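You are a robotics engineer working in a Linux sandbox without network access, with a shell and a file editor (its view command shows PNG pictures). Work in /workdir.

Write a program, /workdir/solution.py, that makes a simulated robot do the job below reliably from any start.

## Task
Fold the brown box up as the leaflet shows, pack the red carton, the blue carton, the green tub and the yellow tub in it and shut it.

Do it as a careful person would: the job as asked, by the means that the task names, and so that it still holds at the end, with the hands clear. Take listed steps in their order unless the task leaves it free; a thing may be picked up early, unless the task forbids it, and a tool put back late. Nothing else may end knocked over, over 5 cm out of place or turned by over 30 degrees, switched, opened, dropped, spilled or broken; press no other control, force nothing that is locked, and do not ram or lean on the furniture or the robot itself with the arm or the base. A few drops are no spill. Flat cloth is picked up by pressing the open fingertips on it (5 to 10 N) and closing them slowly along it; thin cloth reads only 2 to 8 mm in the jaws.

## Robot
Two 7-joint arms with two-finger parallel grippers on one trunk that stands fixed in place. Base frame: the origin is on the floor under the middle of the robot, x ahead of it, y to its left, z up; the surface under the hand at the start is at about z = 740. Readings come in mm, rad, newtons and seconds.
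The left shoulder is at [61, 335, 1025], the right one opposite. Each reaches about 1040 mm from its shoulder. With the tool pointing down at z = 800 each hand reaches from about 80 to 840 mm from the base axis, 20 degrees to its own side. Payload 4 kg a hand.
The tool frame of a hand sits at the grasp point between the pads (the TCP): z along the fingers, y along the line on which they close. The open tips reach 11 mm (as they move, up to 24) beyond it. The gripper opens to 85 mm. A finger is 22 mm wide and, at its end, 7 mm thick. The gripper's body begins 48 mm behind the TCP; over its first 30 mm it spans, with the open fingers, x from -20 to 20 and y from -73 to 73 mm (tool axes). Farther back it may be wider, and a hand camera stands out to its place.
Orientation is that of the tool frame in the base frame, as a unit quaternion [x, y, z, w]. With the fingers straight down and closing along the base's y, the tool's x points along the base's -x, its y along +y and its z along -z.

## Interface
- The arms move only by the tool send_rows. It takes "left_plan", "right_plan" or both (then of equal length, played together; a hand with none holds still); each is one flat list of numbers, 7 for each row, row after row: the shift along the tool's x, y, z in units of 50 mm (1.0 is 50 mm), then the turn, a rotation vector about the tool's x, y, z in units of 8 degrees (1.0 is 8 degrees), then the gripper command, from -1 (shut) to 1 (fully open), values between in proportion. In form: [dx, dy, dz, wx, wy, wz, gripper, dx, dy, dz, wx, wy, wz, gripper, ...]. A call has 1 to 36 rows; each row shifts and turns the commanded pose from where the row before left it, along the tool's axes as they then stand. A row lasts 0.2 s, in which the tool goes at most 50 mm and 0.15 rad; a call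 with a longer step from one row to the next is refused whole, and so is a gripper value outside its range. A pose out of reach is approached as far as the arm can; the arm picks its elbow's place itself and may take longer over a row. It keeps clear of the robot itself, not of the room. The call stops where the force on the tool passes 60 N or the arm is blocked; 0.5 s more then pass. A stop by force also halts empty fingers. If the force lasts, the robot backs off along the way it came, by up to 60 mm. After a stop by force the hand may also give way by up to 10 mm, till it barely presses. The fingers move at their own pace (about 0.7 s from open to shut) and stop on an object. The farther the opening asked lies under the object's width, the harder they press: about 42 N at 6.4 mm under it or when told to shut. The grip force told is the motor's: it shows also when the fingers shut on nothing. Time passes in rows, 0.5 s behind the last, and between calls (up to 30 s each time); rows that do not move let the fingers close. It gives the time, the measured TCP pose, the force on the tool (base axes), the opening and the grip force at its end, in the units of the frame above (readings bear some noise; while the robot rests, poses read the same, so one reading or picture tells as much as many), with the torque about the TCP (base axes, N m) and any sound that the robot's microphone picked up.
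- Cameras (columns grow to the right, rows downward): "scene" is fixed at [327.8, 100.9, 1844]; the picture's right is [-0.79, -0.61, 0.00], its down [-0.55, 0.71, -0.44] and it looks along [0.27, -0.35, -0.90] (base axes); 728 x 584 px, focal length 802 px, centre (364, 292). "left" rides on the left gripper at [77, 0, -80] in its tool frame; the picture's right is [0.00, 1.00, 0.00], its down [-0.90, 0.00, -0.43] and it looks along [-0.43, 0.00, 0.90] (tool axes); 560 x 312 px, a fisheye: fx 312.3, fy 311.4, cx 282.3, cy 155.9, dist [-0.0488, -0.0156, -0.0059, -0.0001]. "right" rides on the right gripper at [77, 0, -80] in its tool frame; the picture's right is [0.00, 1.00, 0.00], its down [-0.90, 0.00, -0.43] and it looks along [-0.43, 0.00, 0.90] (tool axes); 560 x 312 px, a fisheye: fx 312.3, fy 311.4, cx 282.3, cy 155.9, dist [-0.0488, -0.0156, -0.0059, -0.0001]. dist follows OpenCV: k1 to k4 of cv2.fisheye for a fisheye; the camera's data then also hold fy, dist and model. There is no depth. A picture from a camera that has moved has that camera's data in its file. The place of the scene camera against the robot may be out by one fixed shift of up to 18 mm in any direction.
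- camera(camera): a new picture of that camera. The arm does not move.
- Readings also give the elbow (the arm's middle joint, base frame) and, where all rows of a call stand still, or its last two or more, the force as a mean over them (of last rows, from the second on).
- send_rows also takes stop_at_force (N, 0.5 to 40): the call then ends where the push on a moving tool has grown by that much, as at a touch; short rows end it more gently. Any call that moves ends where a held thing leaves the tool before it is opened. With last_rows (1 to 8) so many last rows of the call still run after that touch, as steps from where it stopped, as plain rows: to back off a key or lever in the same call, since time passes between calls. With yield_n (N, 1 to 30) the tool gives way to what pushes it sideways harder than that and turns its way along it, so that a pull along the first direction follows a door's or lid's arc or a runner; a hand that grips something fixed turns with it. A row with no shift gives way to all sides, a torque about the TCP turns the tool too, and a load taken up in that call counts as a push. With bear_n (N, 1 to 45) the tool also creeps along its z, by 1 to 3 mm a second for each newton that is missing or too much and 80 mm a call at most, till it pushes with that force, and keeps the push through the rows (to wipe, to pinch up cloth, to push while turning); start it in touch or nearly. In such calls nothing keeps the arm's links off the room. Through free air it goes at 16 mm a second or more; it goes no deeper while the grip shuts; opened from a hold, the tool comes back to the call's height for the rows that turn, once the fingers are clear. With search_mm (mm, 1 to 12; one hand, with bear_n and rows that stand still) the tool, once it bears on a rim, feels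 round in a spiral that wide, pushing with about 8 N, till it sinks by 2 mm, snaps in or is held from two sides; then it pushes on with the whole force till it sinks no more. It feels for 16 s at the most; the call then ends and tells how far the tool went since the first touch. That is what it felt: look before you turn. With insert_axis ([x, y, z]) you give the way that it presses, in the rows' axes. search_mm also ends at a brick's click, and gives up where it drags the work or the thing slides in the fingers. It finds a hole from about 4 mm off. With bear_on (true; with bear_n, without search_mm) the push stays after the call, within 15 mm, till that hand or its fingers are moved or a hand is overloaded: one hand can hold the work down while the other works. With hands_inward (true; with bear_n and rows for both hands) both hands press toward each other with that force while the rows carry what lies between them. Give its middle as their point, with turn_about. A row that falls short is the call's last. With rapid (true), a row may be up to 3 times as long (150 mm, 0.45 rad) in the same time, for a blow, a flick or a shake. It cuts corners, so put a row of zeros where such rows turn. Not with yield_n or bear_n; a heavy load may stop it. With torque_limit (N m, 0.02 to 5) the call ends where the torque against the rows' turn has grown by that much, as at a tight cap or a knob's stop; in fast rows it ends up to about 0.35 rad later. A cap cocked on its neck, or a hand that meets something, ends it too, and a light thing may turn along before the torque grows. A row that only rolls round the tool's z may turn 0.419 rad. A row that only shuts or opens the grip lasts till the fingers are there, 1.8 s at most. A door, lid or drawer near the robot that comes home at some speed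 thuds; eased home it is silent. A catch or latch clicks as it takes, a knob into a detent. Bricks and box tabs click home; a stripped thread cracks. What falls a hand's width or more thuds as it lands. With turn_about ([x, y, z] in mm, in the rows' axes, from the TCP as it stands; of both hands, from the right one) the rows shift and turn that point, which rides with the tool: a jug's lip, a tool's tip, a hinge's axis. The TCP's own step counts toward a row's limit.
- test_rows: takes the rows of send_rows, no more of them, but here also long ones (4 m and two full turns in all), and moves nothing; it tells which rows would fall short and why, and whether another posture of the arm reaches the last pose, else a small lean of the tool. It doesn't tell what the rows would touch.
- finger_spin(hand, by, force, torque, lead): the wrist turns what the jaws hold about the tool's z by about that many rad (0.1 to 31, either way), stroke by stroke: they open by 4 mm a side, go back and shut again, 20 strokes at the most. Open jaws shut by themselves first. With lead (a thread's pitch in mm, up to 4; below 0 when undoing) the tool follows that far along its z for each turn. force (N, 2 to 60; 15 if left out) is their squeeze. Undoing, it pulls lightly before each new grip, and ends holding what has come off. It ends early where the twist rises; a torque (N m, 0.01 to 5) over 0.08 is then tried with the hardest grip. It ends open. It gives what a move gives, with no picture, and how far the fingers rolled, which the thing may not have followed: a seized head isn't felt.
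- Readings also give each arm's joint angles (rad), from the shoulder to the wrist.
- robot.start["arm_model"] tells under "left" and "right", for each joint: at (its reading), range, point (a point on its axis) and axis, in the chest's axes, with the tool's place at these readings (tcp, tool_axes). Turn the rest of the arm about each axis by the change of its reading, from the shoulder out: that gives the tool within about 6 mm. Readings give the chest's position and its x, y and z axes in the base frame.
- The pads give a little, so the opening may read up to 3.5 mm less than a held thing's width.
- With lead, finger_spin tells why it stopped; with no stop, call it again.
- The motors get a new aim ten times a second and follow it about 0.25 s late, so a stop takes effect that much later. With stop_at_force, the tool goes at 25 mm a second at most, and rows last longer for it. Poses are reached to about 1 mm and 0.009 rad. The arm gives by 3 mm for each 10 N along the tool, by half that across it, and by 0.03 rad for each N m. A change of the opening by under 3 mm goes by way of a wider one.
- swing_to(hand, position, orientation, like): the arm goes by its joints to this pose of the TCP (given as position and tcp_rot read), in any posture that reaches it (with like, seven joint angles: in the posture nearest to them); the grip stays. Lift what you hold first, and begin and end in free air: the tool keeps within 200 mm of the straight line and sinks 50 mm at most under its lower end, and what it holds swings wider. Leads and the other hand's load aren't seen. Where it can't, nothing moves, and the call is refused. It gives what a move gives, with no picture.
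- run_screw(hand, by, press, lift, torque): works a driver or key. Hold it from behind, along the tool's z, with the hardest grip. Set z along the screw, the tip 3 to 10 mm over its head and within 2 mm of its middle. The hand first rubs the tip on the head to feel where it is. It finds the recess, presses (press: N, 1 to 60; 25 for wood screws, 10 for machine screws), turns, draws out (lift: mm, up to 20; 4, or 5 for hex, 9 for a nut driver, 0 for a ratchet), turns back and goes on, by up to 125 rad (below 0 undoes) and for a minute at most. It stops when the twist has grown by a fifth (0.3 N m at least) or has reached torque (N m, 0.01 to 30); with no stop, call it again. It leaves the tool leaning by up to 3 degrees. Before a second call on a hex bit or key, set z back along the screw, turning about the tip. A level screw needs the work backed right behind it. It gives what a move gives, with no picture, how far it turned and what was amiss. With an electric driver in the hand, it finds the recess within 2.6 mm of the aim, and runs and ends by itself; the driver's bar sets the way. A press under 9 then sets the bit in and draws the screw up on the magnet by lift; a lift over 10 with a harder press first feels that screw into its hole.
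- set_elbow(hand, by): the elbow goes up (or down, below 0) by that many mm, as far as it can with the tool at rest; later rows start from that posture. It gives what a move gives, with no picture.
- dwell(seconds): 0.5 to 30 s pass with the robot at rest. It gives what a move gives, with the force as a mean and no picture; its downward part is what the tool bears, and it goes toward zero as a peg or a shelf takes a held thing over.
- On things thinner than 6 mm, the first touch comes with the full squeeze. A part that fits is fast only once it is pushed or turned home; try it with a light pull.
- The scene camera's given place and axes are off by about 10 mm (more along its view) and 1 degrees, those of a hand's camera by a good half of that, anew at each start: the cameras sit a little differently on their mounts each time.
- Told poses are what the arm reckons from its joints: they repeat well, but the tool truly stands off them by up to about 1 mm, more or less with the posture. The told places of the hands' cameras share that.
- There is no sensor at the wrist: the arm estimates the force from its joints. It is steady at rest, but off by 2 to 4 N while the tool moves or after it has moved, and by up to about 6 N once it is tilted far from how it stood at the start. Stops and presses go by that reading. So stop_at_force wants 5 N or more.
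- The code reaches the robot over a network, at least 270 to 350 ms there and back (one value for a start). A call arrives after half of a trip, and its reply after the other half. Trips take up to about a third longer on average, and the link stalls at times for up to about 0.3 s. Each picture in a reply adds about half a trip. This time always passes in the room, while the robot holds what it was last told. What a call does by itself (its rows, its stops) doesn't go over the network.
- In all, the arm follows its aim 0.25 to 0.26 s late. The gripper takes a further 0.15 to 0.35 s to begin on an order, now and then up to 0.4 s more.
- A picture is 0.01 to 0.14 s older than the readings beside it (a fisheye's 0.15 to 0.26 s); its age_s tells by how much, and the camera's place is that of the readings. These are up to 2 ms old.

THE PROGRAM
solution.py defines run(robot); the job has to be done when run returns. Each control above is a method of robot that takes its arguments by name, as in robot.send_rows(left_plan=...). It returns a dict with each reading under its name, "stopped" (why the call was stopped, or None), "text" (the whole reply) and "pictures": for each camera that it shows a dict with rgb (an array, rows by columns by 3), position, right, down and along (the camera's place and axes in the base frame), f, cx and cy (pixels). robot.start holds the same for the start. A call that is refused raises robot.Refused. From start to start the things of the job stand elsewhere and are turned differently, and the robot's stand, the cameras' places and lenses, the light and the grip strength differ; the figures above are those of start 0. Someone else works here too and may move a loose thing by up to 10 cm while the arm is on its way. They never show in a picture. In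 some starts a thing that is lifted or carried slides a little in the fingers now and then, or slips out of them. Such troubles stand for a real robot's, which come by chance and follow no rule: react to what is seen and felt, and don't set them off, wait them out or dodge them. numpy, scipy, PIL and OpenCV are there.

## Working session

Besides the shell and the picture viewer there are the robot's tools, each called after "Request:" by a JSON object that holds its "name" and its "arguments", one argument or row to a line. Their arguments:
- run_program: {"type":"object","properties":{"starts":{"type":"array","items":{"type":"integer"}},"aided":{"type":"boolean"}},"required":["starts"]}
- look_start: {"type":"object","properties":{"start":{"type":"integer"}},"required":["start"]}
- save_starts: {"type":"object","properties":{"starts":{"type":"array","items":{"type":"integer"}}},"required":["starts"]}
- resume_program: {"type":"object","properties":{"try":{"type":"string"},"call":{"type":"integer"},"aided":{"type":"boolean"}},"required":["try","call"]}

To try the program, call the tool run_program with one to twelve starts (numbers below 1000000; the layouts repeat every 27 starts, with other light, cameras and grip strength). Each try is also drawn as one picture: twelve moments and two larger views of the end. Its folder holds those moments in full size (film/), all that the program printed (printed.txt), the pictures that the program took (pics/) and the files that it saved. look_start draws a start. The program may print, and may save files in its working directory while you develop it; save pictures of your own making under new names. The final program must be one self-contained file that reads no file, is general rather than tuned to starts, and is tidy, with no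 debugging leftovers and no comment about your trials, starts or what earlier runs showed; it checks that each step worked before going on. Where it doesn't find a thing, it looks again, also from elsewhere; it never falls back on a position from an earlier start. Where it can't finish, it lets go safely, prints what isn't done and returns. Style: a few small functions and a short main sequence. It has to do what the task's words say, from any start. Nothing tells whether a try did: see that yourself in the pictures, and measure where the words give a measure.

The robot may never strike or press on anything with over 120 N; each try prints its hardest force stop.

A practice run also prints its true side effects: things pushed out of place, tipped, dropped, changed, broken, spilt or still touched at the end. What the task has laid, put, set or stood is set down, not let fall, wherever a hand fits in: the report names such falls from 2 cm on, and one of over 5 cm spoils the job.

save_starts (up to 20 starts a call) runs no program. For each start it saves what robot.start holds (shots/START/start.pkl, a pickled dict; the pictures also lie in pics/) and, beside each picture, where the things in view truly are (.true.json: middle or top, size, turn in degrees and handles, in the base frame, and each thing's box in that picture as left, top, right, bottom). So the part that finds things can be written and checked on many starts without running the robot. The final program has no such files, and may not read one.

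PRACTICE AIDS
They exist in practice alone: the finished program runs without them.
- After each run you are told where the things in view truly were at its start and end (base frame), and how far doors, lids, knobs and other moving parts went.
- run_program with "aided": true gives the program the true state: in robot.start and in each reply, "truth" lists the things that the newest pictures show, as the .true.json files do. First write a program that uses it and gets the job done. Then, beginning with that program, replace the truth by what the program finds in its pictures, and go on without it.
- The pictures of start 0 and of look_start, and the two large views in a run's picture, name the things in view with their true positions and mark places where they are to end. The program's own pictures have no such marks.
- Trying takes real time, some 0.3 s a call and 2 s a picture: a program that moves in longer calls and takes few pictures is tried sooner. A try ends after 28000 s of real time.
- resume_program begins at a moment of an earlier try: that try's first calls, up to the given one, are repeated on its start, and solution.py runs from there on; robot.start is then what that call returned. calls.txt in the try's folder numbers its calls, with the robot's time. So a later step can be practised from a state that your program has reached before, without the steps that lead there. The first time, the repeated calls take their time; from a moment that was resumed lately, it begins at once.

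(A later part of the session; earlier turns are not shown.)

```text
truly, parts that move: brown box lid flap turns from 90 (shut) to 0 (open) degrees: 0 at the start, 0 to 112.1 on the way, 85.8 at the end; brown box left lid wing turns from 90 (shut) to 0 (open) degrees: 0 at the start, 0 to 172 on the way, 100.5 at the end; brown box lid turns from 90 (shut) to 0 (open) degrees: 0 at the start, -0.4 to 93.8 on the way, 93.8 at the end; brown box left front ear turns from 90 (shut) to 0 (open) degrees: -0 at the start, -78.9 to 149.7 on the way, 89.6 at the end; brown box right lid wing turns from 90 (shut) to 0 (open) degrees: 0 at the start, 0 to 172 on the way, 100.5 at the end; brown box left back ear turns from 90 (shut) to 0 (open) degrees: 0 at the start, -78.8 to 155.2 on the way, 89.4 at the end; brown box left side turns from 90 (shut) to 0 (open) degrees: 0 at the start, 0 to 161.5 on the way, 90.5 at the end; brown box back wall turns from 90 (shut) to 0 (open) degrees: -0 at the start, -0.2 to 90.5 on the way, 87.3 at the end
put_aside blue carton: stopped in row 7 (right hand): the held thing left the tool; the commanded pose is now the measured one
The box is folded, packed and shut.
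end t= 847.3 calls 329

start 48: the program ran to its end; ended at 844 s after 318 calls; force stops 0; side effects: none; picture: runs/070_start48/film.png
truly, at the start (base frame, mm): brown box middle [613.0, -316.0, 741.0], turned 103.0 degrees; red carton middle [502.0, -106.0, 756.0], turned -129.0 degrees; brown box inside top [611.0, -317.0, 743.0], turned 103.0 degrees; blue carton middle [649.0, -25.0, 756.0], turned 81.0 degrees; green tub middle [474.0, -560.0, 756.0], turned 35.0 degrees; yellow tub middle [674.0, -612.0, 756.0], turned 178.0 degrees; brown box left lid wing middle [436.0, -468.0, 741.0], turned to 0.0 degrees (shut 90.0, open 0.0); brown box left back ear middle [538.0, -455.0, 741.0], turned to 0.0 degrees (shut 90.0, open 0.0); brown box left side middle [639.0, -433.0, 741.0], turned to 0.0 degrees (shut 90.0, open 0.0); brown box lid middle [415.0, -361.0, 741.0], turned to 0.0 degrees (shut 90.0, open 0.0); brown box back wall middle [511.0, -339.0, 741.0], turned to -0.0 degrees (shut 90.0, open 0.0); brown box lid flap middle [322.0, -382.0, 741.0], turned to -0.0 degrees (shut 90.0, open 0.0); brown box right back ear middle [486.0, -223.0, 741.0], turned to 0.0 degrees (shut 90.0, open 0.0); brown box right side middle [587.0, -200.0, 741.0], turned to 0.0 degrees (shut 90.0, open 0.0); brown box right lid wing middle [388.0, -255.0, 741.0], turned to 0.0 degrees (shut 90.0, open 0.0); brown box left front ear middle [743.0, -409.0, 741.0], turned to -0.0 degrees (shut 90.0, open 0.0)
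truly, at the end (base frame, mm): brown box middle [467.0, -152.0, 741.0], turned -93.0 degrees; brown box inside top [468.0, -152.0, 743.0], turned -93.0 degrees; green tub middle [440.0, -108.0, 759.0], turned 78.0 degrees; brown box right side middle [461.0, -248.0, 764.0], turned to 90.2 degrees (shut 90.0, open 0.0); brown box right lid wing middle [466.0, -241.0, 768.0], turned to 100.5 degrees (shut 90.0, open 0.0); brown box right back ear middle [541.0, -227.0, 764.0], turned to 89.4 degrees (shut 90.0, open 0.0); brown box left side middle [472.0, -56.0, 764.0], turned to 90.5 degrees (shut 90.0, open 0.0); brown box left lid wing middle [476.0, -63.0, 768.0], turned to 100.4 degrees (shut 90.0, open 0.0); brown box lid middle [474.0, -152.0, 785.0], turned to 93.8 degrees (shut 90.0, open 0.0); brown box left back ear middle [549.0, -86.0, 764.0], turned to 89.4 degrees (shut 90.0, open 0.0); brown box wall top middle [388.0, -147.0, 787.0], turned to 90.5 degrees (shut 90.0, open 0.0); brown box back wall middle [549.0, -157.0, 764.0], turned to 87.3 degrees (shut 90.0, open 0.0); brown box lid flap middle [396.0, -148.0, 765.0], turned to 85.8 degrees (shut 90.0, open 0.0); brown box inner wall middle [392.0, -147.0, 764.0], turned to 88.6 degrees (shut 90.0, open 0.0); brown box front wall middle [385.0, -147.0, 764.0], turned to 89.3 degrees (shut 90.0, open 0.0)
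truly, parts that move: brown box left lid wing turns from 90 (shut) to 0 (open) degrees: 0 at the start, 0 to 172 on the way, 100.4 at the end; brown box left back ear turns from 90 (shut) to 0 (open) degrees: 0 at the start, -78.9 to 155.6 on the way, 89.4 at the end; brown box left side turns from 90 (shut) to 0 (open) degrees: 0 at the start, 0 to 161.5 on the way, 90.5 at the end; brown box lid turns from 90 (shut) to 0 (open) degrees: 0 at the start, -0.3 to 93.8 on the way, 93.8 at the end; brown box back wall turns from 90 (shut) to 0 (open) degrees: -0 at the start, -0.2 to 90.6 on the way, 87.3 at the end; brown box lid flap turns from 90 (shut) to 0 (open) degrees: -0 at the start, -0 to 110.3 on the way, 85.8 at the end; brown box right back ear turns from 90 (shut) to 0 (open) degrees: 0 at the start, -78.9 to 152.8 on the way, 89.4 at the end; brown box right side turns from 90 (shut) to 0 (open) degrees: 0 at the start, -0.1 to 161.8 on the way, 90.2 at the end
The box is folded, packed and shut.
end t= 844.0 calls 318

start 53: the program ran to its end; ended at 800 s after 317 calls; force stops 0; side effects: none; picture: runs/070_start53/film.png
truly, at the start (base frame, mm): brown box middle [518.0, -295.0, 741.0], turned -92.0 degrees; red carton middle [484.0, 19.0, 756.0], turned -141.0 degrees; brown box inside top [520.0, -295.0, 743.0], turned -92.0 degrees; blue carton middle [692.0, 101.0, 756.0], turned -176.0 degrees; green tub middle [399.0, -531.0, 756.0], turned 162.0 degrees; yellow tub middle [542.0, -518.0, 756.0], turned -107.0 degrees; brown box left front ear middle [416.0, -172.0, 741.0], turned to -0.0 degrees (shut 90.0, open 0.0); brown box right front ear middle [407.0, -410.0, 741.0], turned to -0.0 degrees (shut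 90.0, open 0.0); brown box right side middle [513.0, -414.0, 741.0], turned to 0.0 degrees (shut 90.0, open 0.0); brown box left side middle [523.0, -176.0, 741.0], turned to 0.0 degrees (shut 90.0, open 0.0); brown box inner wall middle [362.0, -289.0, 741.0], turned to 0.0 degrees (shut 90.0, open 0.0); brown box wall top middle [388.0, -290.0, 741.0], turned to -0.0 degrees (shut 90.0, open 0.0); brown box front wall middle [414.0, -291.0, 741.0], turned to -0.0 degrees (shut 90.0, open 0.0); brown box right back ear middle [617.0, -418.0, 741.0], turned to 0.0 degrees (shut 90.0, open 0.0); brown box left back ear middle [626.0, -180.0, 741.0], turned to 0.0 degrees (shut 90.0, open 0.0); brown box back wall middle [622.0, -299.0, 741.0], turned to -0.0 degrees (shut 90.0, open 0.0)
truly, at the end (base frame, mm): brown box middle [455.0, -155.0, 741.0], turned -89.0 degrees; red carton middle [486.0, -116.0, 759.0], turned 91.0 degrees; brown box inside top [457.0, -155.0, 743.0], turned -89.0 degrees; yellow tub middle [427.0, -201.0, 759.0], turned -61.0 degrees; brown box right side middle [456.0, -252.0, 764.0], turned to 90.5 degrees (shut 90.0, open 0.0); brown box right lid wing middle [460.0, -244.0, 768.0], turned to 100.4 degrees (shut 90.0, open 0.0); brown box right back ear middle [534.0, -225.0, 764.0], turned to 89.4 degrees (shut 90.0, open 0.0); brown box left side middle [454.0, -59.0, 764.0], turned to 89.9 degrees (shut 90.0, open 0.0); brown box left lid wing middle [458.0, -66.0, 768.0], turned to 100.4 degrees (shut 90.0, open 0.0); brown box left back ear middle [533.0, -83.0, 764.0], turned to 89.4 degrees (shut 90.0, open 0.0); brown box lid middle [462.0, -155.0, 785.0], turned to 93.7 degrees (shut 90.0, open 0.0); brown box wall top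 middle [376.0, -156.0, 786.0], turned to 93.6 degrees (shut 90.0, open 0.0); brown box back wall middle [538.0, -154.0, 764.0], turned to 87.3 degrees (shut 90.0, open 0.0); brown box lid flap middle [385.0, -156.0, 766.0], turned to 85.9 degrees (shut 90.0, open 0.0); brown box inner wall middle [380.0, -156.0, 764.0], turned to 85.4 degrees (shut 90.0, open 0.0); brown box front wall middle [373.0, -156.0, 764.0], turned to 89.4 degrees (shut 90.0, open 0.0)
truly, parts that move: brown box left front ear turns from 90 (shut) to 0 (open) degrees: -0 at the start, -78.9 to 153.3 on the way, 89.6 at the end; brown box right front ear turns from 90 (shut) to 0 (open) degrees: -0 at the start, -78.8 to 152.9 on the way, 89.6 at the end; brown box right side turns from 90 (shut) to 0 (open) degrees: 0 at the start, 0 to 161.6 on the way, 90.5 at the end; brown box left side turns from 90 (shut) to 0 (open) degrees: 0 at the start, 0 to 161.4 on the way, 89.9 at the end; brown box inner wall turns from 90 (shut) to 0 (open) degrees: 0 at the start, 0 to 109.1 on the way, 85.4 at the end; brown box wall top turns from 90 (shut) to 0 (open) degrees: -0 at the start, -0 to 98.2 on the way, 93.6 at the end; brown box front wall turns from 90 (shut) to 0 (open) degrees: -0 at the start, -0 to 90.6 on the way, 89.4 at the end; brown box right back ear turns from 90 (shut) to 0 (open) degrees: 0 at the start, -78.8 to 155.9 on the way, 89.4 at the end
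put_aside blue carton: a finger landed on something at the blue carton
The box is folded, packed and shut.
end t= 800.2 calls 317

start 55: the program ran to its end; ended at 846 s after 334 calls; force stops 1, the hardest at 60 N; side effects: none; picture: runs/070_start55/film.png
truly, at the start (base frame, mm): brown box middle [642.0, -179.0, 741.0], turned 122.0 degrees; red carton middle [507.0, 16.0, 756.0], turned 166.0 degrees; brown box inside top [640.0, -180.0, 743.0], turned 122.0 degrees; blue carton middle [426.0, -79.0, 756.0], turned 149.0 degrees; green tub middle [395.0, -467.0, 756.0], turned -100.0 degrees; yellow tub middle [584.0, -537.0, 756.0], turned -159.0 degrees; brown box right side middle [579.0, -77.0, 741.0], turned to 0.0 degrees (shut 90.0, open 0.0); brown box left lid wing middle [524.0, -380.0, 741.0], turned to 0.0 degrees (shut 90.0, open 0.0); brown box right back ear middle [491.0, -132.0, 741.0], turned to 0.0 degrees (shut 90.0, open 0.0); brown box right front ear middle [670.0, -21.0, 741.0], turned to -0.0 degrees (shut 90.0, open 0.0); brown box left back ear middle [616.0, -334.0, 741.0], turned to 0.0 degrees (shut 90.0, open 0.0); brown box lid flap middle [388.0, -336.0, 741.0], turned to 0.0 degrees (shut 90.0, open 0.0); brown box lid middle [469.0, -286.0, 741.0], turned to 0.0 degrees (shut 90.0, open 0.0); brown box back wall middle [553.0, -234.0, 741.0], turned to -0.0 degrees (shut 90.0, open 0.0); brown box front wall middle [730.0, -124.0, 741.0], turned to -0.0 degrees (shut 90.0, open 0.0); brown box right lid wing middle [409.0, -195.0, 741.0], turned to 0.0 degrees (shut 90.0, open 0.0)
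truly, at the end (base frame, mm): brown box middle [461.0, -153.0, 741.0], turned -92.0 degrees; red carton middle [495.0, -116.0, 759.0], turned 88.0 degrees; brown box inside top [463.0, -153.0, 743.0], turned -92.0 degrees; ball knob middle [665.0, 392.0, 754.0], turned -90.0 degrees; brown box right side middle [457.0, -250.0, 764.0], turned to 90.5 degrees (shut 90.0, open 0.0); brown box right lid wing middle [462.0, -242.0, 768.0], turned to 100.3 degrees (shut 90.0, open 0.0); brown box right back ear middle [537.0, -227.0, 764.0], turned to 89.4 degrees (shut 90.0, open 0.0); pivot pin middle [657.0, 462.0, 749.0], turned -90.0 degrees; brown box left side middle [465.0, -57.0, 764.0], turned to 89.7 degrees (shut 90.0, open 0.0); brown box left lid wing middle [469.0, -65.0, 768.0], turned to 100.1 degrees (shut 90.0, open 0.0); brown box left back ear middle [543.0, -85.0, 764.0], turned to 89.4 degrees (shut 90.0, open 0.0); brown box lid middle [468.0, -154.0, 785.0], turned to 93.6 degrees (shut 90.0, open 0.0); brown box wall top middle [383.0, -150.0, 786.0], turned to 93.6 degrees (shut 90.0, open 0.0); brown box back wall middle [544.0, -157.0, 764.0], turned to 87.3 degrees (shut 90.0, open 0.0); brown box lid flap middle [391.0, -150.0, 766.0], turned to 86.0 degrees (shut 90.0, open 0.0); brown box inner wall middle [387.0, -150.0, 764.0], turned to 85.5 degrees (shut 90.0, open 0.0)
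truly, parts that move: brown box right side turns from 90 (shut) to 0 (open) degrees: 0 at the start, -0.2 to 161.6 on the way, 90.5 at the end; brown box left lid wing turns from 90 (shut) to 0 (open) degrees: 0 at the start, 0 to 172 on the way, 100.1 at the end; brown box right back ear turns from 90 (shut) to 0 (open) degrees: 0 at the start, -78.9 to 155.6 on the way, 89.4 at the end; brown box right front ear turns from 90 (shut) to 0 (open) degrees: -0 at the start, -78.9 to 153.8 on the way, 89.6 at the end; brown box left back ear turns from 90 (shut) to 0 (open) degrees: 0 at the start, -78.9 to 151.6 on the way, 89.4 at the end; brown box lid flap turns from 90 (shut) to 0 (open) degrees: 0 at the start, 0 to 112.7 on the way, 86 at the end; brown box lid turns from 90 (shut) to 0 (open) degrees: 0 at the start, -0.3 to 93.6 on the way, 93.6 at the end; brown box back wall turns from 90 (shut) to 0 (open) degrees: -0 at the start, -0.2 to 90.5 on the way, 87.3 at the end
place_blank : stopped in row 24 (right hand): the force on the tool passed its limit at 60 N (the readings are from after the stop); the commanded pos
The box is folded, packed and shut.
end t= 845.5 calls 334

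start 58: the program ran to its end; ended at 797 s after 304 calls; force stops 0; side effects: none; picture: runs/070_start58/film.png
truly, at the start (base frame, mm): brown box middle [624.0, -369.0, 741.0], turned -89.0 degrees; red carton middle [818.0, -115.0, 756.0], turned -120.0 degrees; brown box inside top [626.0, -369.0, 743.0], turned -89.0 degrees; blue carton middle [599.0, -7.0, 756.0], turned 117.0 degrees; green tub middle [629.0, -615.0, 756.0], turned -4.0 degrees; yellow tub middle [436.0, -528.0, 756.0], turned 18.0 degrees; brown box right front ear middle [519.0, -490.0, 741.0], turned to -0.0 degrees (shut 90.0, open 0.0); brown box right side middle [626.0, -489.0, 741.0], turned to 0.0 degrees (shut 90.0, open 0.0); brown box front wall middle [520.0, -371.0, 741.0], turned to -0.0 degrees (shut 90.0, open 0.0); brown box wall top middle [494.0, -371.0, 741.0], turned to -0.0 degrees (shut 90.0, open 0.0); brown box inner wall middle [469.0, -372.0, 741.0], turned to 0.0 degrees (shut 90.0, open 0.0); brown box left front ear middle [516.0, -252.0, 741.0], turned to -0.0 degrees (shut 90.0, open 0.0); brown box right back ear middle [730.0, -487.0, 741.0], turned to 0.0 degrees (shut 90.0, open 0.0); brown box left side middle [623.0, -250.0, 741.0], turned to 0.0 degrees (shut 90.0, open 0.0); brown box back wall middle [728.0, -368.0, 741.0], turned to -0.0 degrees (shut 90.0, open 0.0); brown box right lid wing middle [832.0, -476.0, 741.0], turned to 0.0 degrees (shut 90.0, open 0.0)
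truly, at the end (base frame, mm): brown box middle [515.0, -161.0, 741.0], turned -91.0 degrees; red carton middle [547.0, -120.0, 759.0], turned -91.0 degrees; brown box inside top [517.0, -161.0, 743.0], turned -91.0 degrees; brown box right side middle [514.0, -257.0, 764.0], turned to 90.4 degrees (shut 90.0, open 0.0); brown box right lid wing middle [518.0, -250.0, 768.0], turned to 100.3 degrees (shut 90.0, open 0.0); ball knob middle [715.0, 292.0, 754.0], turned -90.0 degrees; pivot pin middle [707.0, 362.0, 749.0], turned -90.0 degrees; brown box right back ear middle [592.0, -233.0, 764.0], turned to 89.4 degrees (shut 90.0, open 0.0); brown box left side middle [516.0, -64.0, 764.0], turned to 90.3 degrees (shut 90.0, open 0.0); brown box left lid wing middle [521.0, -72.0, 768.0], turned to 100.2 degrees (shut 90.0, open 0.0); brown box lid middle [522.0, -161.0, 785.0], turned to 93.7 degrees (shut 90.0, open 0.0); brown box wall top middle [436.0, -160.0, 786.0], turned to 91.7 degrees (shut 90.0, open 0.0); brown box lid flap middle [445.0, -160.0, 766.0], turned to 85.9 degrees (shut 90.0, open 0.0); brown box inner wall middle [440.0, -160.0, 764.0], turned to 87.4 degrees (shut 90.0, open 0.0); brown box front wall middle [433.0, -160.0, 764.0], turned to 89.4 degrees (shut 90.0, open 0.0); brown box left back ear middle [594.0, -91.0, 764.0], turned to 89.4 degrees (shut 90.0, open 0.0)
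truly, parts that move: brown box right front ear turns from 90 (shut) to 0 (open) degrees: -0 at the start, -78.9 to 155 on the way, 89.6 at the end; brown box right side turns from 90 (shut) to 0 (open) degrees: 0 at the start, 0 to 161.4 on the way, 90.4 at the end; brown box front wall turns from 90 (shut) to 0 (open) degrees: -0 at the start, -0 to 90.6 on the way, 89.4 at the end; brown box wall top turns from 90 (shut) to 0 (open) degrees: -0 at the start, -0 to 98.3 on the way, 91.7 at the end; brown box inner wall turns from 90 (shut) to 0 (open) degrees: 0 at the start, 0 to 109.1 on the way, 87.4 at the end; brown box left front ear turns from 90 (shut) to 0 (open) degrees: -0 at the start, -78.8 to 154.5 on the way, 89.6 at the end; brown box right back ear turns from 90 (shut) to 0 (open) degrees: 0 at the start, -78.9 to 155.9 on the way, 89.4 at the end; brown box left side turns from 90 (shut) to 0 (open) degrees: 0 at the start, 0 to 161.2 on the way, 90.3 at the end
The box is folded, packed and shut.
end t= 796.7 calls 304

start 67: the program ran to its end; ended at 765 s after 291 calls; force stops 0; side effects: none; picture: runs/070_start67/film.png
truly, at the start (base frame, mm): brown box middle [621.0, -264.0, 741.0], turned -93.0 degrees; red carton middle [691.0, -34.0, 756.0], turned 167.0 degrees; brown box inside top [622.0, -264.0, 743.0], turned -93.0 degrees; blue carton middle [588.0, -19.0, 756.0], turned 18.0 degrees; green tub middle [559.0, -490.0, 756.0], turned 29.0 degrees; yellow tub middle [650.0, -481.0, 756.0], turned -139.0 degrees; brown box right front ear middle [508.0, -377.0, 741.0], turned to -0.0 degrees (shut 90.0, open 0.0); brown box left front ear middle [520.0, -140.0, 741.0], turned to -0.0 degrees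 (shut 90.0, open 0.0); brown box right side middle [615.0, -383.0, 741.0], turned to 0.0 degrees (shut 90.0, open 0.0); brown box inner wall middle [465.0, -256.0, 741.0], turned to 0.0 degrees (shut 90.0, open 0.0); brown box right back ear middle [718.0, -388.0, 741.0], turned to 0.0 degrees (shut 90.0, open 0.0); brown box wall top middle [491.0, -257.0, 741.0], turned to -0.0 degrees (shut 90.0, open 0.0); brown box left side middle [627.0, -145.0, 741.0], turned to 0.0 degrees (shut 90.0, open 0.0); brown box front wall middle [517.0, -259.0, 741.0], turned to -0.0 degrees (shut 90.0, open 0.0)
truly, at the end (base frame, mm): brown box middle [514.0, -158.0, 741.0], turned -91.0 degrees; red carton middle [545.0, -119.0, 759.0], turned 90.0 degrees; brown box inside top [515.0, -158.0, 743.0], turned -91.0 degrees; green tub middle [485.0, -116.0, 759.0], turned 60.0 degrees; brown box right side middle [512.0, -254.0, 764.0], turned to 90.5 degrees (shut 90.0, open 0.0); brown box right lid wing middle [517.0, -247.0, 768.0], turned to 100.4 degrees (shut 90.0, open 0.0); ball knob middle [715.0, 392.0, 754.0], turned -90.0 degrees; brown box right back ear middle [591.0, -230.0, 764.0], turned to 89.4 degrees (shut 90.0, open 0.0); brown box left side middle [515.0, -62.0, 764.0], turned to 90.4 degrees (shut 90.0, open 0.0); brown box left lid wing middle [519.0, -69.0, 768.0], turned to 100.4 degrees (shut 90.0, open 0.0); brown box lid middle [521.0, -158.0, 785.0], turned to 93.7 degrees (shut 90.0, open 0.0); brown box wall top middle [435.0, -157.0, 786.0], turned to 91.0 degrees (shut 90.0, open 0.0); brown box lid flap middle [443.0, -157.0, 766.0], turned to 85.9 degrees (shut 90.0, open 0.0); brown box inner wall middle [439.0, -157.0, 764.0], turned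 to 88.1 degrees (shut 90.0, open 0.0); brown box front wall middle [432.0, -157.0, 764.0], turned to 89.4 degrees (shut 90.0, open 0.0); brown box left back ear middle [593.0, -88.0, 764.0], turned to 89.4 degrees (shut 90.0, open 0.0)
truly, parts that move: brown box right front ear turns from 90 (shut) to 0 (open) degrees: -0 at the start, -78.9 to 152.8 on the way, 89.6 at the end; brown box left front ear turns from 90 (shut) to 0 (open) degrees: -0 at the start, -78.9 to 151.7 on the way, 89.6 at the end; brown box right side turns from 90 (shut) to 0 (open) degrees: 0 at the start, 0 to 161.6 on the way, 90.5 at the end; brown box inner wall turns from 90 (shut) to 0 (open) degrees: 0 at the start, 0 to 108 on the way, 88.1 at the end; brown box right back ear turns from 90 (shut) to 0 (open) degrees: 0 at the start, -78.8 to 153.8 on the way, 89.4 at the end; brown box wall top turns from 90 (shut) to 0 (open) degrees: -0 at the start, -0 to 98.2 on the way, 91 at the end; brown box left side turns from 90 (shut) to 0 (open) degrees: 0 at the start, -0.1 to 161.4 on the way, 90.4 at the end; brown box front wall turns from 90 (shut) to 0 (open) degrees: -0 at the start, -0 to 90.6 on the way, 89.4 at the end
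The box is folded, packed and shut.
end t= 765.0 calls 291

start 71: the program ran to its end; ended at 785 s after 317 calls; force stops 0; side effects: none; picture: runs/070_start71/film.png
truly, at the start (base frame, mm): brown box middle [506.0, -251.0, 741.0], turned -121.0 degrees; red carton middle [773.0, -38.0, 756.0], turned 175.0 degrees; brown box inside top [507.0, -252.0, 743.0], turned -121.0 degrees; blue carton middle [570.0, 55.0, 756.0], turned 169.0 degrees; green tub middle [518.0, -554.0, 756.0], turned 49.0 degrees; yellow tub middle [394.0, -547.0, 756.0], turned -140.0 degrees; pivot pin middle [657.0, 462.0, 749.0], turned -90.0 degrees; ball knob middle [665.0, 392.0, 754.0], turned -90.0 degrees; red lever middle [725.0, 517.0, 756.0], turned -93.0 degrees; brown box right back ear middle [532.0, -407.0, 741.0], turned to 0.0 degrees (shut 90.0, open 0.0); brown box right lid wing middle [625.0, -452.0, 741.0], turned to 0.0 degrees (shut 90.0, open 0.0); steel ram middle [820.0, 548.0, 792.0], turned -90.0 degrees; finger guard middle [820.0, 496.0, 774.0], turned -90.0 degrees; brown box right side middle [444.0, -353.0, 741.0], turned to 0.0 degrees (shut 90.0, open 0.0); wooden holder middle [820.0, 522.0, 755.0], turned -90.0 degrees; brown box back wall middle [595.0, -305.0, 741.0], turned to -0.0 degrees (shut 90.0, open 0.0)
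truly, at the end (base frame, mm): brown box middle [459.0, -151.0, 741.0], turned -90.0 degrees; brown box inside top [461.0, -151.0, 743.0], turned -90.0 degrees; green tub middle [432.0, -107.0, 759.0], turned 95.0 degrees; ball knob middle [665.0, 392.0, 754.0], turned -90.0 degrees; brown box right side middle [460.0, -247.0, 764.0], turned to 89.9 degrees (shut 90.0, open 0.0); brown box right lid wing middle [464.0, -240.0, 768.0], turned to 100.4 degrees (shut 90.0, open 0.0); brown box right back ear middle [538.0, -221.0, 764.0], turned to 89.4 degrees (shut 90.0, open 0.0); pivot pin middle [657.0, 462.0, 749.0], turned -90.0 degrees; brown box left side middle [459.0, -54.0, 764.0], turned to 90.5 degrees (shut 90.0, open 0.0); brown box left lid wing middle [463.0, -62.0, 768.0], turned to 100.2 degrees (shut 90.0, open 0.0); brown box left back ear middle [537.0, -80.0, 764.0], turned to 89.4 degrees (shut 90.0, open 0.0); brown box lid middle [466.0, -151.0, 785.0], turned to 93.7 degrees (shut 90.0, open 0.0); brown box wall top middle [381.0, -151.0, 786.0], turned to 93.4 degrees (shut 90.0, open 0.0); brown box back wall middle [542.0, -150.0, 764.0], turned to 87.3 degrees (shut 90.0, open 0.0); brown box lid flap middle [389.0, -151.0, 766.0], turned to 85.9 degrees (shut 90.0, open 0.0); brown box inner wall middle [384.0, -151.0, 764.0], turned to 85.7 degrees (shut 90.0, open 0.0)
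truly, parts that move: brown box right back ear turns from 90 (shut) to 0 (open) degrees: 0 at the start, -78.9 to 152.4 on the way, 89.4 at the end; brown box right lid wing turns from 90 (shut) to 0 (open) degrees: 0 at the start, 0 to 172 on the way, 100.4 at the end; brown box right side turns from 90 (shut) to 0 (open) degrees: 0 at the start, 0 to 161.6 on the way, 89.9 at the end; brown box back wall turns from 90 (shut) to 0 (open) degrees: -0 at the start, -0.2 to 90.5 on the way, 87.3 at the end; brown box right front ear turns from 90 (shut) to 0 (open) degrees: -0 at the start, -78.9 to 153.2 on the way, 89.6 at the end; brown box lid turns from 90 (shut) to 0 (open) degrees: 0 at the start, -0.3 to 93.7 on the way, 93.7 at the end; brown box lid flap turns from 90 (shut) to 0 (open) degrees: 0 at the start, 0 to 112 on the way, 85.9 at the end; brown box front wall turns from 90 (shut) to 0 (open) degrees: -0 at the start, -0 to 90.6 on the way, 89.4 at the end
pack red carton: stopped in row 13 (right hand): the held thing left the tool; the commanded pose is now the measured one
The box is folded, packed and shut.
end t= 785.1 calls 317

start 78: the program ran to its end; ended at 740 s after 289 calls; force stops 0; side effects: none; picture: runs/070_start78/film.png
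truly, at the start (base frame, mm): brown box middle [532.0, -256.0, 741.0], turned -70.0 degrees; red carton middle [542.0, 70.0, 756.0], turned -172.0 degrees; brown box inside top [533.0, -256.0, 743.0], turned -70.0 degrees; blue carton middle [533.0, -17.0, 756.0], turned 80.0 degrees; green tub middle [554.0, -465.0, 756.0], turned -19.0 degrees; yellow tub middle [434.0, -546.0, 756.0], turned 141.0 degrees; brown box left side middle [490.0, -145.0, 741.0], turned to 0.0 degrees (shut 90.0, open 0.0); brown box left back ear middle [587.0, -109.0, 741.0], turned to 0.0 degrees (shut 90.0, open 0.0); brown box right front ear middle [473.0, -405.0, 741.0], turned to -0.0 degrees (shut 90.0, open 0.0); brown box right side middle [573.0, -368.0, 741.0], turned to 0.0 degrees (shut 90.0, open 0.0); brown box left front ear middle [390.0, -182.0, 741.0], turned to -0.0 degrees (shut 90.0, open 0.0); brown box left lid wing middle [687.0, -82.0, 741.0], turned to 0.0 degrees (shut 90.0, open 0.0); brown box right back ear middle [670.0, -331.0, 741.0], turned to 0.0 degrees (shut 90.0, open 0.0); brown box front wall middle [434.0, -293.0, 741.0], turned to -0.0 degrees (shut 90.0, open 0.0); brown box wall top middle [410.0, -302.0, 741.0], turned to -0.0 degrees (shut 90.0, open 0.0); brown box inner wall middle [386.0, -311.0, 741.0], turned to 0.0 degrees (shut 90.0, open 0.0)
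truly, at the end (base frame, mm): brown box middle [460.0, -163.0, 741.0], turned -88.0 degrees; brown box inside top [462.0, -162.0, 743.0], turned -88.0 degrees; green tub middle [430.0, -120.0, 759.0], turned 13.0 degrees; brown box right side middle [464.0, -259.0, 764.0], turned to 90.4 degrees (shut 90.0, open 0.0); brown box right lid wing middle [468.0, -251.0, 768.0], turned to 100.3 degrees (shut 90.0, open 0.0); ball knob middle [665.0, 392.0, 754.0], turned -90.0 degrees; brown box right back ear middle [542.0, -230.0, 764.0], turned to 89.4 degrees (shut 90.0, open 0.0); pivot pin middle [657.0, 462.0, 749.0], turned -90.0 degrees; brown box left side middle [456.0, -66.0, 764.0], turned to 90.4 degrees (shut 90.0, open 0.0); brown box left lid wing middle [461.0, -74.0, 768.0], turned to 100.4 degrees (shut 90.0, open 0.0); brown box lid middle [467.0, -162.0, 785.0], turned to 93.5 degrees (shut 90.0, open 0.0); brown box wall top middle [382.0, -166.0, 787.0], turned to 89.7 degrees (shut 90.0, open 0.0); brown box left back ear middle [536.0, -88.0, 764.0], turned to 89.4 degrees (shut 90.0, open 0.0); brown box lid flap middle [390.0, -165.0, 766.0], turned to 86.1 degrees (shut 90.0, open 0.0); brown box back wall middle [543.0, -159.0, 764.0], turned to 87.3 degrees (shut 90.0, open 0.0); brown box inner wall middle [386.0, -166.0, 764.0], turned to 89.4 degrees (shut 90.0, open 0.0)
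truly, parts that move: brown box left side turns from 90 (shut) to 0 (open) degrees: 0 at the start, 0 to 161.4 on the way, 90.4 at the end; brown box left back ear turns from 90 (shut) to 0 (open) degrees: 0 at the start, -78.9 to 153.5 on the way, 89.4 at the end; brown box right front ear turns from 90 (shut) to 0 (open) degrees: -0 at the start, -78.8 to 152.8 on the way, 89.6 at the end; brown box right side turns from 90 (shut) to 0 (open) degrees: 0 at the start, 0 to 161.6 on the way, 90.4 at the end; brown box left front ear turns from 90 (shut) to 0 (open) degrees: -0 at the start, -78.9 to 149.4 on the way, 89.6 at the end; brown box left lid wing turns from 90 (shut) to 0 (open) degrees: 0 at the start, 0 to 172 on the way, 100.4 at the end; brown box right back ear turns from 90 (shut) to 0 (open) degrees: 0 at the start, -78.8 to 153.6 on the way, 89.4 at the end; brown box front wall turns from 90 (shut) to 0 (open) degrees: -0 at the start, -0 to 90.6 on the way, 89.3 at the end
The box is folded, packed and shut.
end t= 739.7 calls 289

start 110: the program ran to its end; ended at 757 s after 293 calls; force stops 0; side effects: none; picture: runs/070_start110/film.png
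truly, at the start (base frame, mm): brown box middle [618.0, -242.0, 741.0], turned -69.0 degrees; red carton middle [474.0, -16.0, 756.0], turned 98.0 degrees; brown box inside top [619.0, -241.0, 743.0], turned -69.0 degrees; blue carton middle [720.0, 52.0, 756.0], turned 139.0 degrees; green tub middle [613.0, -582.0, 756.0], turned -138.0 degrees; yellow tub middle [538.0, -486.0, 756.0], turned 14.0 degrees; brown box right front ear middle [561.0, -391.0, 741.0], turned to -0.0 degrees (shut 90.0, open 0.0); brown box right side middle [661.0, -353.0, 741.0], turned to 0.0 degrees (shut 90.0, open 0.0); brown box inner wall middle [473.0, -298.0, 741.0], turned to 0.0 degrees (shut 90.0, open 0.0); brown box wall top middle [496.0, -289.0, 741.0], turned to -0.0 degrees (shut 90.0, open 0.0); brown box front wall middle [520.0, -279.0, 741.0], turned to -0.0 degrees (shut 90.0, open 0.0); brown box right back ear middle [757.0, -315.0, 741.0], turned to 0.0 degrees (shut 90.0, open 0.0); brown box left side middle [575.0, -130.0, 741.0], turned to 0.0 degrees (shut 90.0, open 0.0); brown box left back ear middle [671.0, -93.0, 741.0], turned to 0.0 degrees (shut 90.0, open 0.0); brown box left front ear middle [475.0, -169.0, 741.0], turned to -0.0 degrees (shut 90.0, open 0.0); brown box back wall middle [715.0, -204.0, 741.0], turned to -0.0 degrees (shut 90.0, open 0.0)
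truly, at the end (base frame, mm): brown box middle [514.0, -163.0, 741.0], turned -89.0 degrees; red carton middle [546.0, -123.0, 759.0], turned 91.0 degrees; brown box inside top [516.0, -163.0, 743.0], turned -89.0 degrees; blue carton middle [548.0, -204.0, 759.0], turned 91.0 degrees; yellow tub middle [485.0, -208.0, 759.0], turned 46.0 degrees; brown box right side middle [516.0, -260.0, 764.0], turned to 90.4 degrees (shut 90.0, open 0.0); brown box right lid wing middle [520.0, -252.0, 768.0], turned to 100.1 degrees (shut 90.0, open 0.0); brown box right back ear middle [594.0, -233.0, 764.0], turned to 89.4 degrees (shut 90.0, open 0.0); brown box left side middle [513.0, -67.0, 764.0], turned to 90.4 degrees (shut 90.0, open 0.0); brown box left lid wing middle [517.0, -74.0, 768.0], turned to 100.1 degrees (shut 90.0, open 0.0); brown box wall top middle [436.0, -165.0, 787.0], turned to 89.8 degrees (shut 90.0, open 0.0); brown box lid middle [521.0, -163.0, 785.0], turned to 93.6 degrees (shut 90.0, open 0.0); brown box lid flap middle [444.0, -164.0, 766.0], turned to 86.0 degrees (shut 90.0, open 0.0); brown box inner wall middle [440.0, -164.0, 764.0], turned to 89.3 degrees (shut 90.0, open 0.0); brown box front wall middle [432.0, -165.0, 764.0], turned to 89.3 degrees (shut 90.0, open 0.0); brown box left back ear middle [592.0, -91.0, 764.0], turned to 89.4 degrees (shut 90.0, open 0.0)
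truly, parts that move: brown box right front ear turns from 90 (shut) to 0 (open) degrees: -0 at the start, -78.9 to 153 on the way, 89.6 at the end; brown box right side turns from 90 (shut) to 0 (open) degrees: 0 at the start, 0 to 161.5 on the way, 90.4 at the end; brown box inner wall turns from 90 (shut) to 0 (open) degrees: 0 at the start, 0 to 107.5 on the way, 89.3 at the end; brown box wall top turns from 90 (shut) to 0 (open) degrees: -0 at the start, -0 to 98.1 on the way, 89.8 at the end; brown box front wall turns from 90 (shut) to 0 (open) degrees: -0 at the start, -0 to 90.6 on the way, 89.3 at the end; brown box right back ear turns from 90 (shut) to 0 (open) degrees: 0 at the start, -78.9 to 151.1 on the way, 89.4 at the end; brown box left side turns from 90 (shut) to 0 (open) degrees: 0 at the start, 0 to 161.3 on the way, 90.4 at the end; brown box left back ear turns from 90 (shut) to 0 (open) degrees: 0 at the start, -78.8 to 155.1 on the way, 89.4 at the end
The box is folded, packed and shut.
end t= 756.5 calls 293

start 111: the program ran to its end; ended at 819 s after 319 calls; force stops 0; side effects: none; picture: runs/070_start111/film.png
truly, at the start (base frame, mm): brown box middle [531.0, -311.0, 741.0], turned -115.0 degrees; red carton middle [552.0, -57.0, 756.0], turned 37.0 degrees; brown box inside top [533.0, -312.0, 743.0], turned -115.0 degrees; blue carton middle [692.0, -69.0, 756.0], turned -82.0 degrees; green tub middle [445.0, -524.0, 756.0], turned -168.0 degrees; yellow tub middle [545.0, -625.0, 756.0], turned -179.0 degrees; brown box right side middle [482.0, -420.0, 741.0], turned to 0.0 degrees (shut 90.0, open 0.0); brown box right front ear middle [384.0, -375.0, 741.0], turned to -0.0 degrees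 (shut 90.0, open 0.0); brown box right back ear middle [576.0, -463.0, 741.0], turned to 0.0 degrees (shut 90.0, open 0.0); brown box left front ear middle [483.0, -159.0, 741.0], turned to -0.0 degrees (shut 90.0, open 0.0); brown box front wall middle [436.0, -268.0, 741.0], turned to -0.0 degrees (shut 90.0, open 0.0); brown box wall top middle [413.0, -257.0, 741.0], turned to -0.0 degrees (shut 90.0, open 0.0); brown box inner wall middle [389.0, -247.0, 741.0], turned to 0.0 degrees (shut 90.0, open 0.0); brown box right lid wing middle [673.0, -496.0, 741.0], turned to 0.0 degrees (shut 90.0, open 0.0); brown box back wall middle [626.0, -355.0, 741.0], turned to -0.0 degrees (shut 90.0, open 0.0); brown box left side middle [580.0, -203.0, 741.0], turned to 0.0 degrees (shut 90.0, open 0.0)
truly, at the end (base frame, mm): brown box middle [459.0, -160.0, 741.0], turned -89.0 degrees; red carton middle [490.0, -119.0, 759.0], turned -89.0 degrees; brown box inside top [461.0, -160.0, 743.0], turned -89.0 degrees; blue carton middle [492.0, -201.0, 759.0], turned -89.0 degrees; brown box right side middle [460.0, -257.0, 764.0], turned to 90.3 degrees (shut 90.0, open 0.0); brown box right lid wing middle [465.0, -249.0, 768.0], turned to 100.5 degrees (shut 90.0, open 0.0); brown box right back ear middle [538.0, -230.0, 764.0], turned to 89.4 degrees (shut 90.0, open 0.0); brown box left side middle [458.0, -64.0, 764.0], turned to 90.5 degrees (shut 90.0, open 0.0); brown box left lid wing middle [462.0, -71.0, 768.0], turned to 100.5 degrees (shut 90.0, open 0.0); brown box lid middle [466.0, -160.0, 785.0], turned to 93.5 degrees (shut 90.0, open 0.0); brown box left back ear middle [537.0, -89.0, 764.0], turned to 89.4 degrees (shut 90.0, open 0.0); brown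 box wall top middle [381.0, -161.0, 787.0], turned to 89.4 degrees (shut 90.0, open 0.0); brown box back wall middle [542.0, -159.0, 764.0], turned to 87.3 degrees (shut 90.0, open 0.0); brown box lid flap middle [389.0, -161.0, 766.0], turned to 86.1 degrees (shut 90.0, open 0.0); brown box inner wall middle [384.0, -161.0, 764.0], turned to 89.7 degrees (shut 90.0, open 0.0); brown box front wall middle [377.0, -161.0, 764.0], turned to 89.3 degrees (shut 90.0, open 0.0)
truly, parts that move: brown box right side turns from 90 (shut) to 0 (open) degrees: 0 at the start, 0 to 161.7 on the way, 90.3 at the end; brown box right front ear turns from 90 (shut) to 0 (open) degrees: -0 at the start, -78.9 to 151.8 on the way, 89.6 at the end; brown box right back ear turns from 90 (shut) to 0 (open) degrees: 0 at the start, -78.9 to 153.3 on the way, 89.4 at the end; brown box left front ear turns from 90 (shut) to 0 (open) degrees: -0 at the start, -78.9 to 152.4 on the way, 89.6 at the end; brown box front wall turns from 90 (shut) to 0 (open) degrees: -0 at the start, -0 to 90.6 on the way, 89.3 at the end; brown box wall top turns from 90 (shut) to 0 (open) degrees: -0 at the start, -0 to 98.1 on the way, 89.4 at the end; brown box inner wall turns from 90 (shut) to 0 (open) degrees: 0 at the start, 0 to 106.3 on the way, 89.7 at the end; brown box right lid wing turns from 90 (shut) to 0 (open) degrees: 0 at the start, 0 to 172 on the way, 100.5 at the end
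put_aside red carton: stopped in row 11 (right hand): the held thing left the tool; the commanded pose is now the measured one
The box is folded, packed and shut.
end t= 819.3 calls 319
```

```bash
cd /workdir; ls; ls dev; wc -l src/*.py; cat dev/build.py; cat dev/log.sh
```

```text
dev
pics
runs
shots
solution.py
src
start0
v
build.py
e1.py
e10.py
e11.py
e12.py
e13.py
e14.py
e15.py
e2.py
e3.py
e4.py
e5.py
e6.py
e7.py
e8.py
e9.py
ed.py
fake.py
geo.py
kin.py
lib0.py
log.sh
ops.py
rp.py
sheet.py
t1.py
t2.py
t3.py
t4.py
t5.py
wrap.py
x1.py
x2.py
x_ear.py
x_lock.py
x_side.py
  421 src/p1.py
  290 src/p2.py
  612 src/p3.py
 1323 total
"""build.py [final] | [RUN STEP]... [until=STEP] [extra=FILE]"""
import sys,glob,base64,pickle,re
src=''.join(open(f'/workdir/src/p{i}.py').read() for i in (1,2,3))
args=[a for a in sys.argv[1:] if '=' not in a]; opt=dict(a.split('=') for a in sys.argv[1:] if '=' in a)
if args!=['final']:
    state=[]
    for r,step in zip(args[::2],args[1::2]):
        run=f'/workdir/runs/{r}'; st=pickle.load(open(f'{run}/state_{step}.pkl','rb'))
        if 't' not in st: st['t']=float(re.search(r'^=== '+st['key']+r' from call \d+ t=([\d.]+)',open(run+'/log.txt').read(),re.M)[1])
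        state.append(base64.b64encode(pickle.dumps(st)).decode()); print('resume',r,'call',st['n'],'t',st['t'])
    src+=open('/workdir/dev/wrap.py').read()+f'_STATE={state!r}\n'
    if 'until' in opt: src+=f'_D["until"]={opt["until"].replace("+"," ")!r}\n'
    for k in ('watch','cams','show'):
        if k in opt: src+=f'_D["{k}"]={opt[k].replace("+"," ").split(",")!r}\n'
    if 'tries' in opt: src+=f'_D["tries"]={opt["tries"]}\n'
    if 'loud' in opt: src+='_D["loud"]=1\n'
    if 'extra' in opt: src+=open('/workdir/dev/'+opt['extra']).read()
compile(src,'s','exec'); open('/workdir/solution.py','w').write(src)
#!/bin/bash
# log.sh RUN_start FROM [TO]
f=$(find /workdir/runs/$1 -name log.txt)
awk -v a="$2" -v b="$3" '$0 ~ "^=== "a {p=1} b!="" && $0 ~ "^=== "b {p=0} p' $f | grep -v "^#[0-9]* pic\|>bear\|>hold stopped" | grep -v "travel F[lr]\[[^]]*\] *$\|swing" | cut -c1-${W:-210}
```

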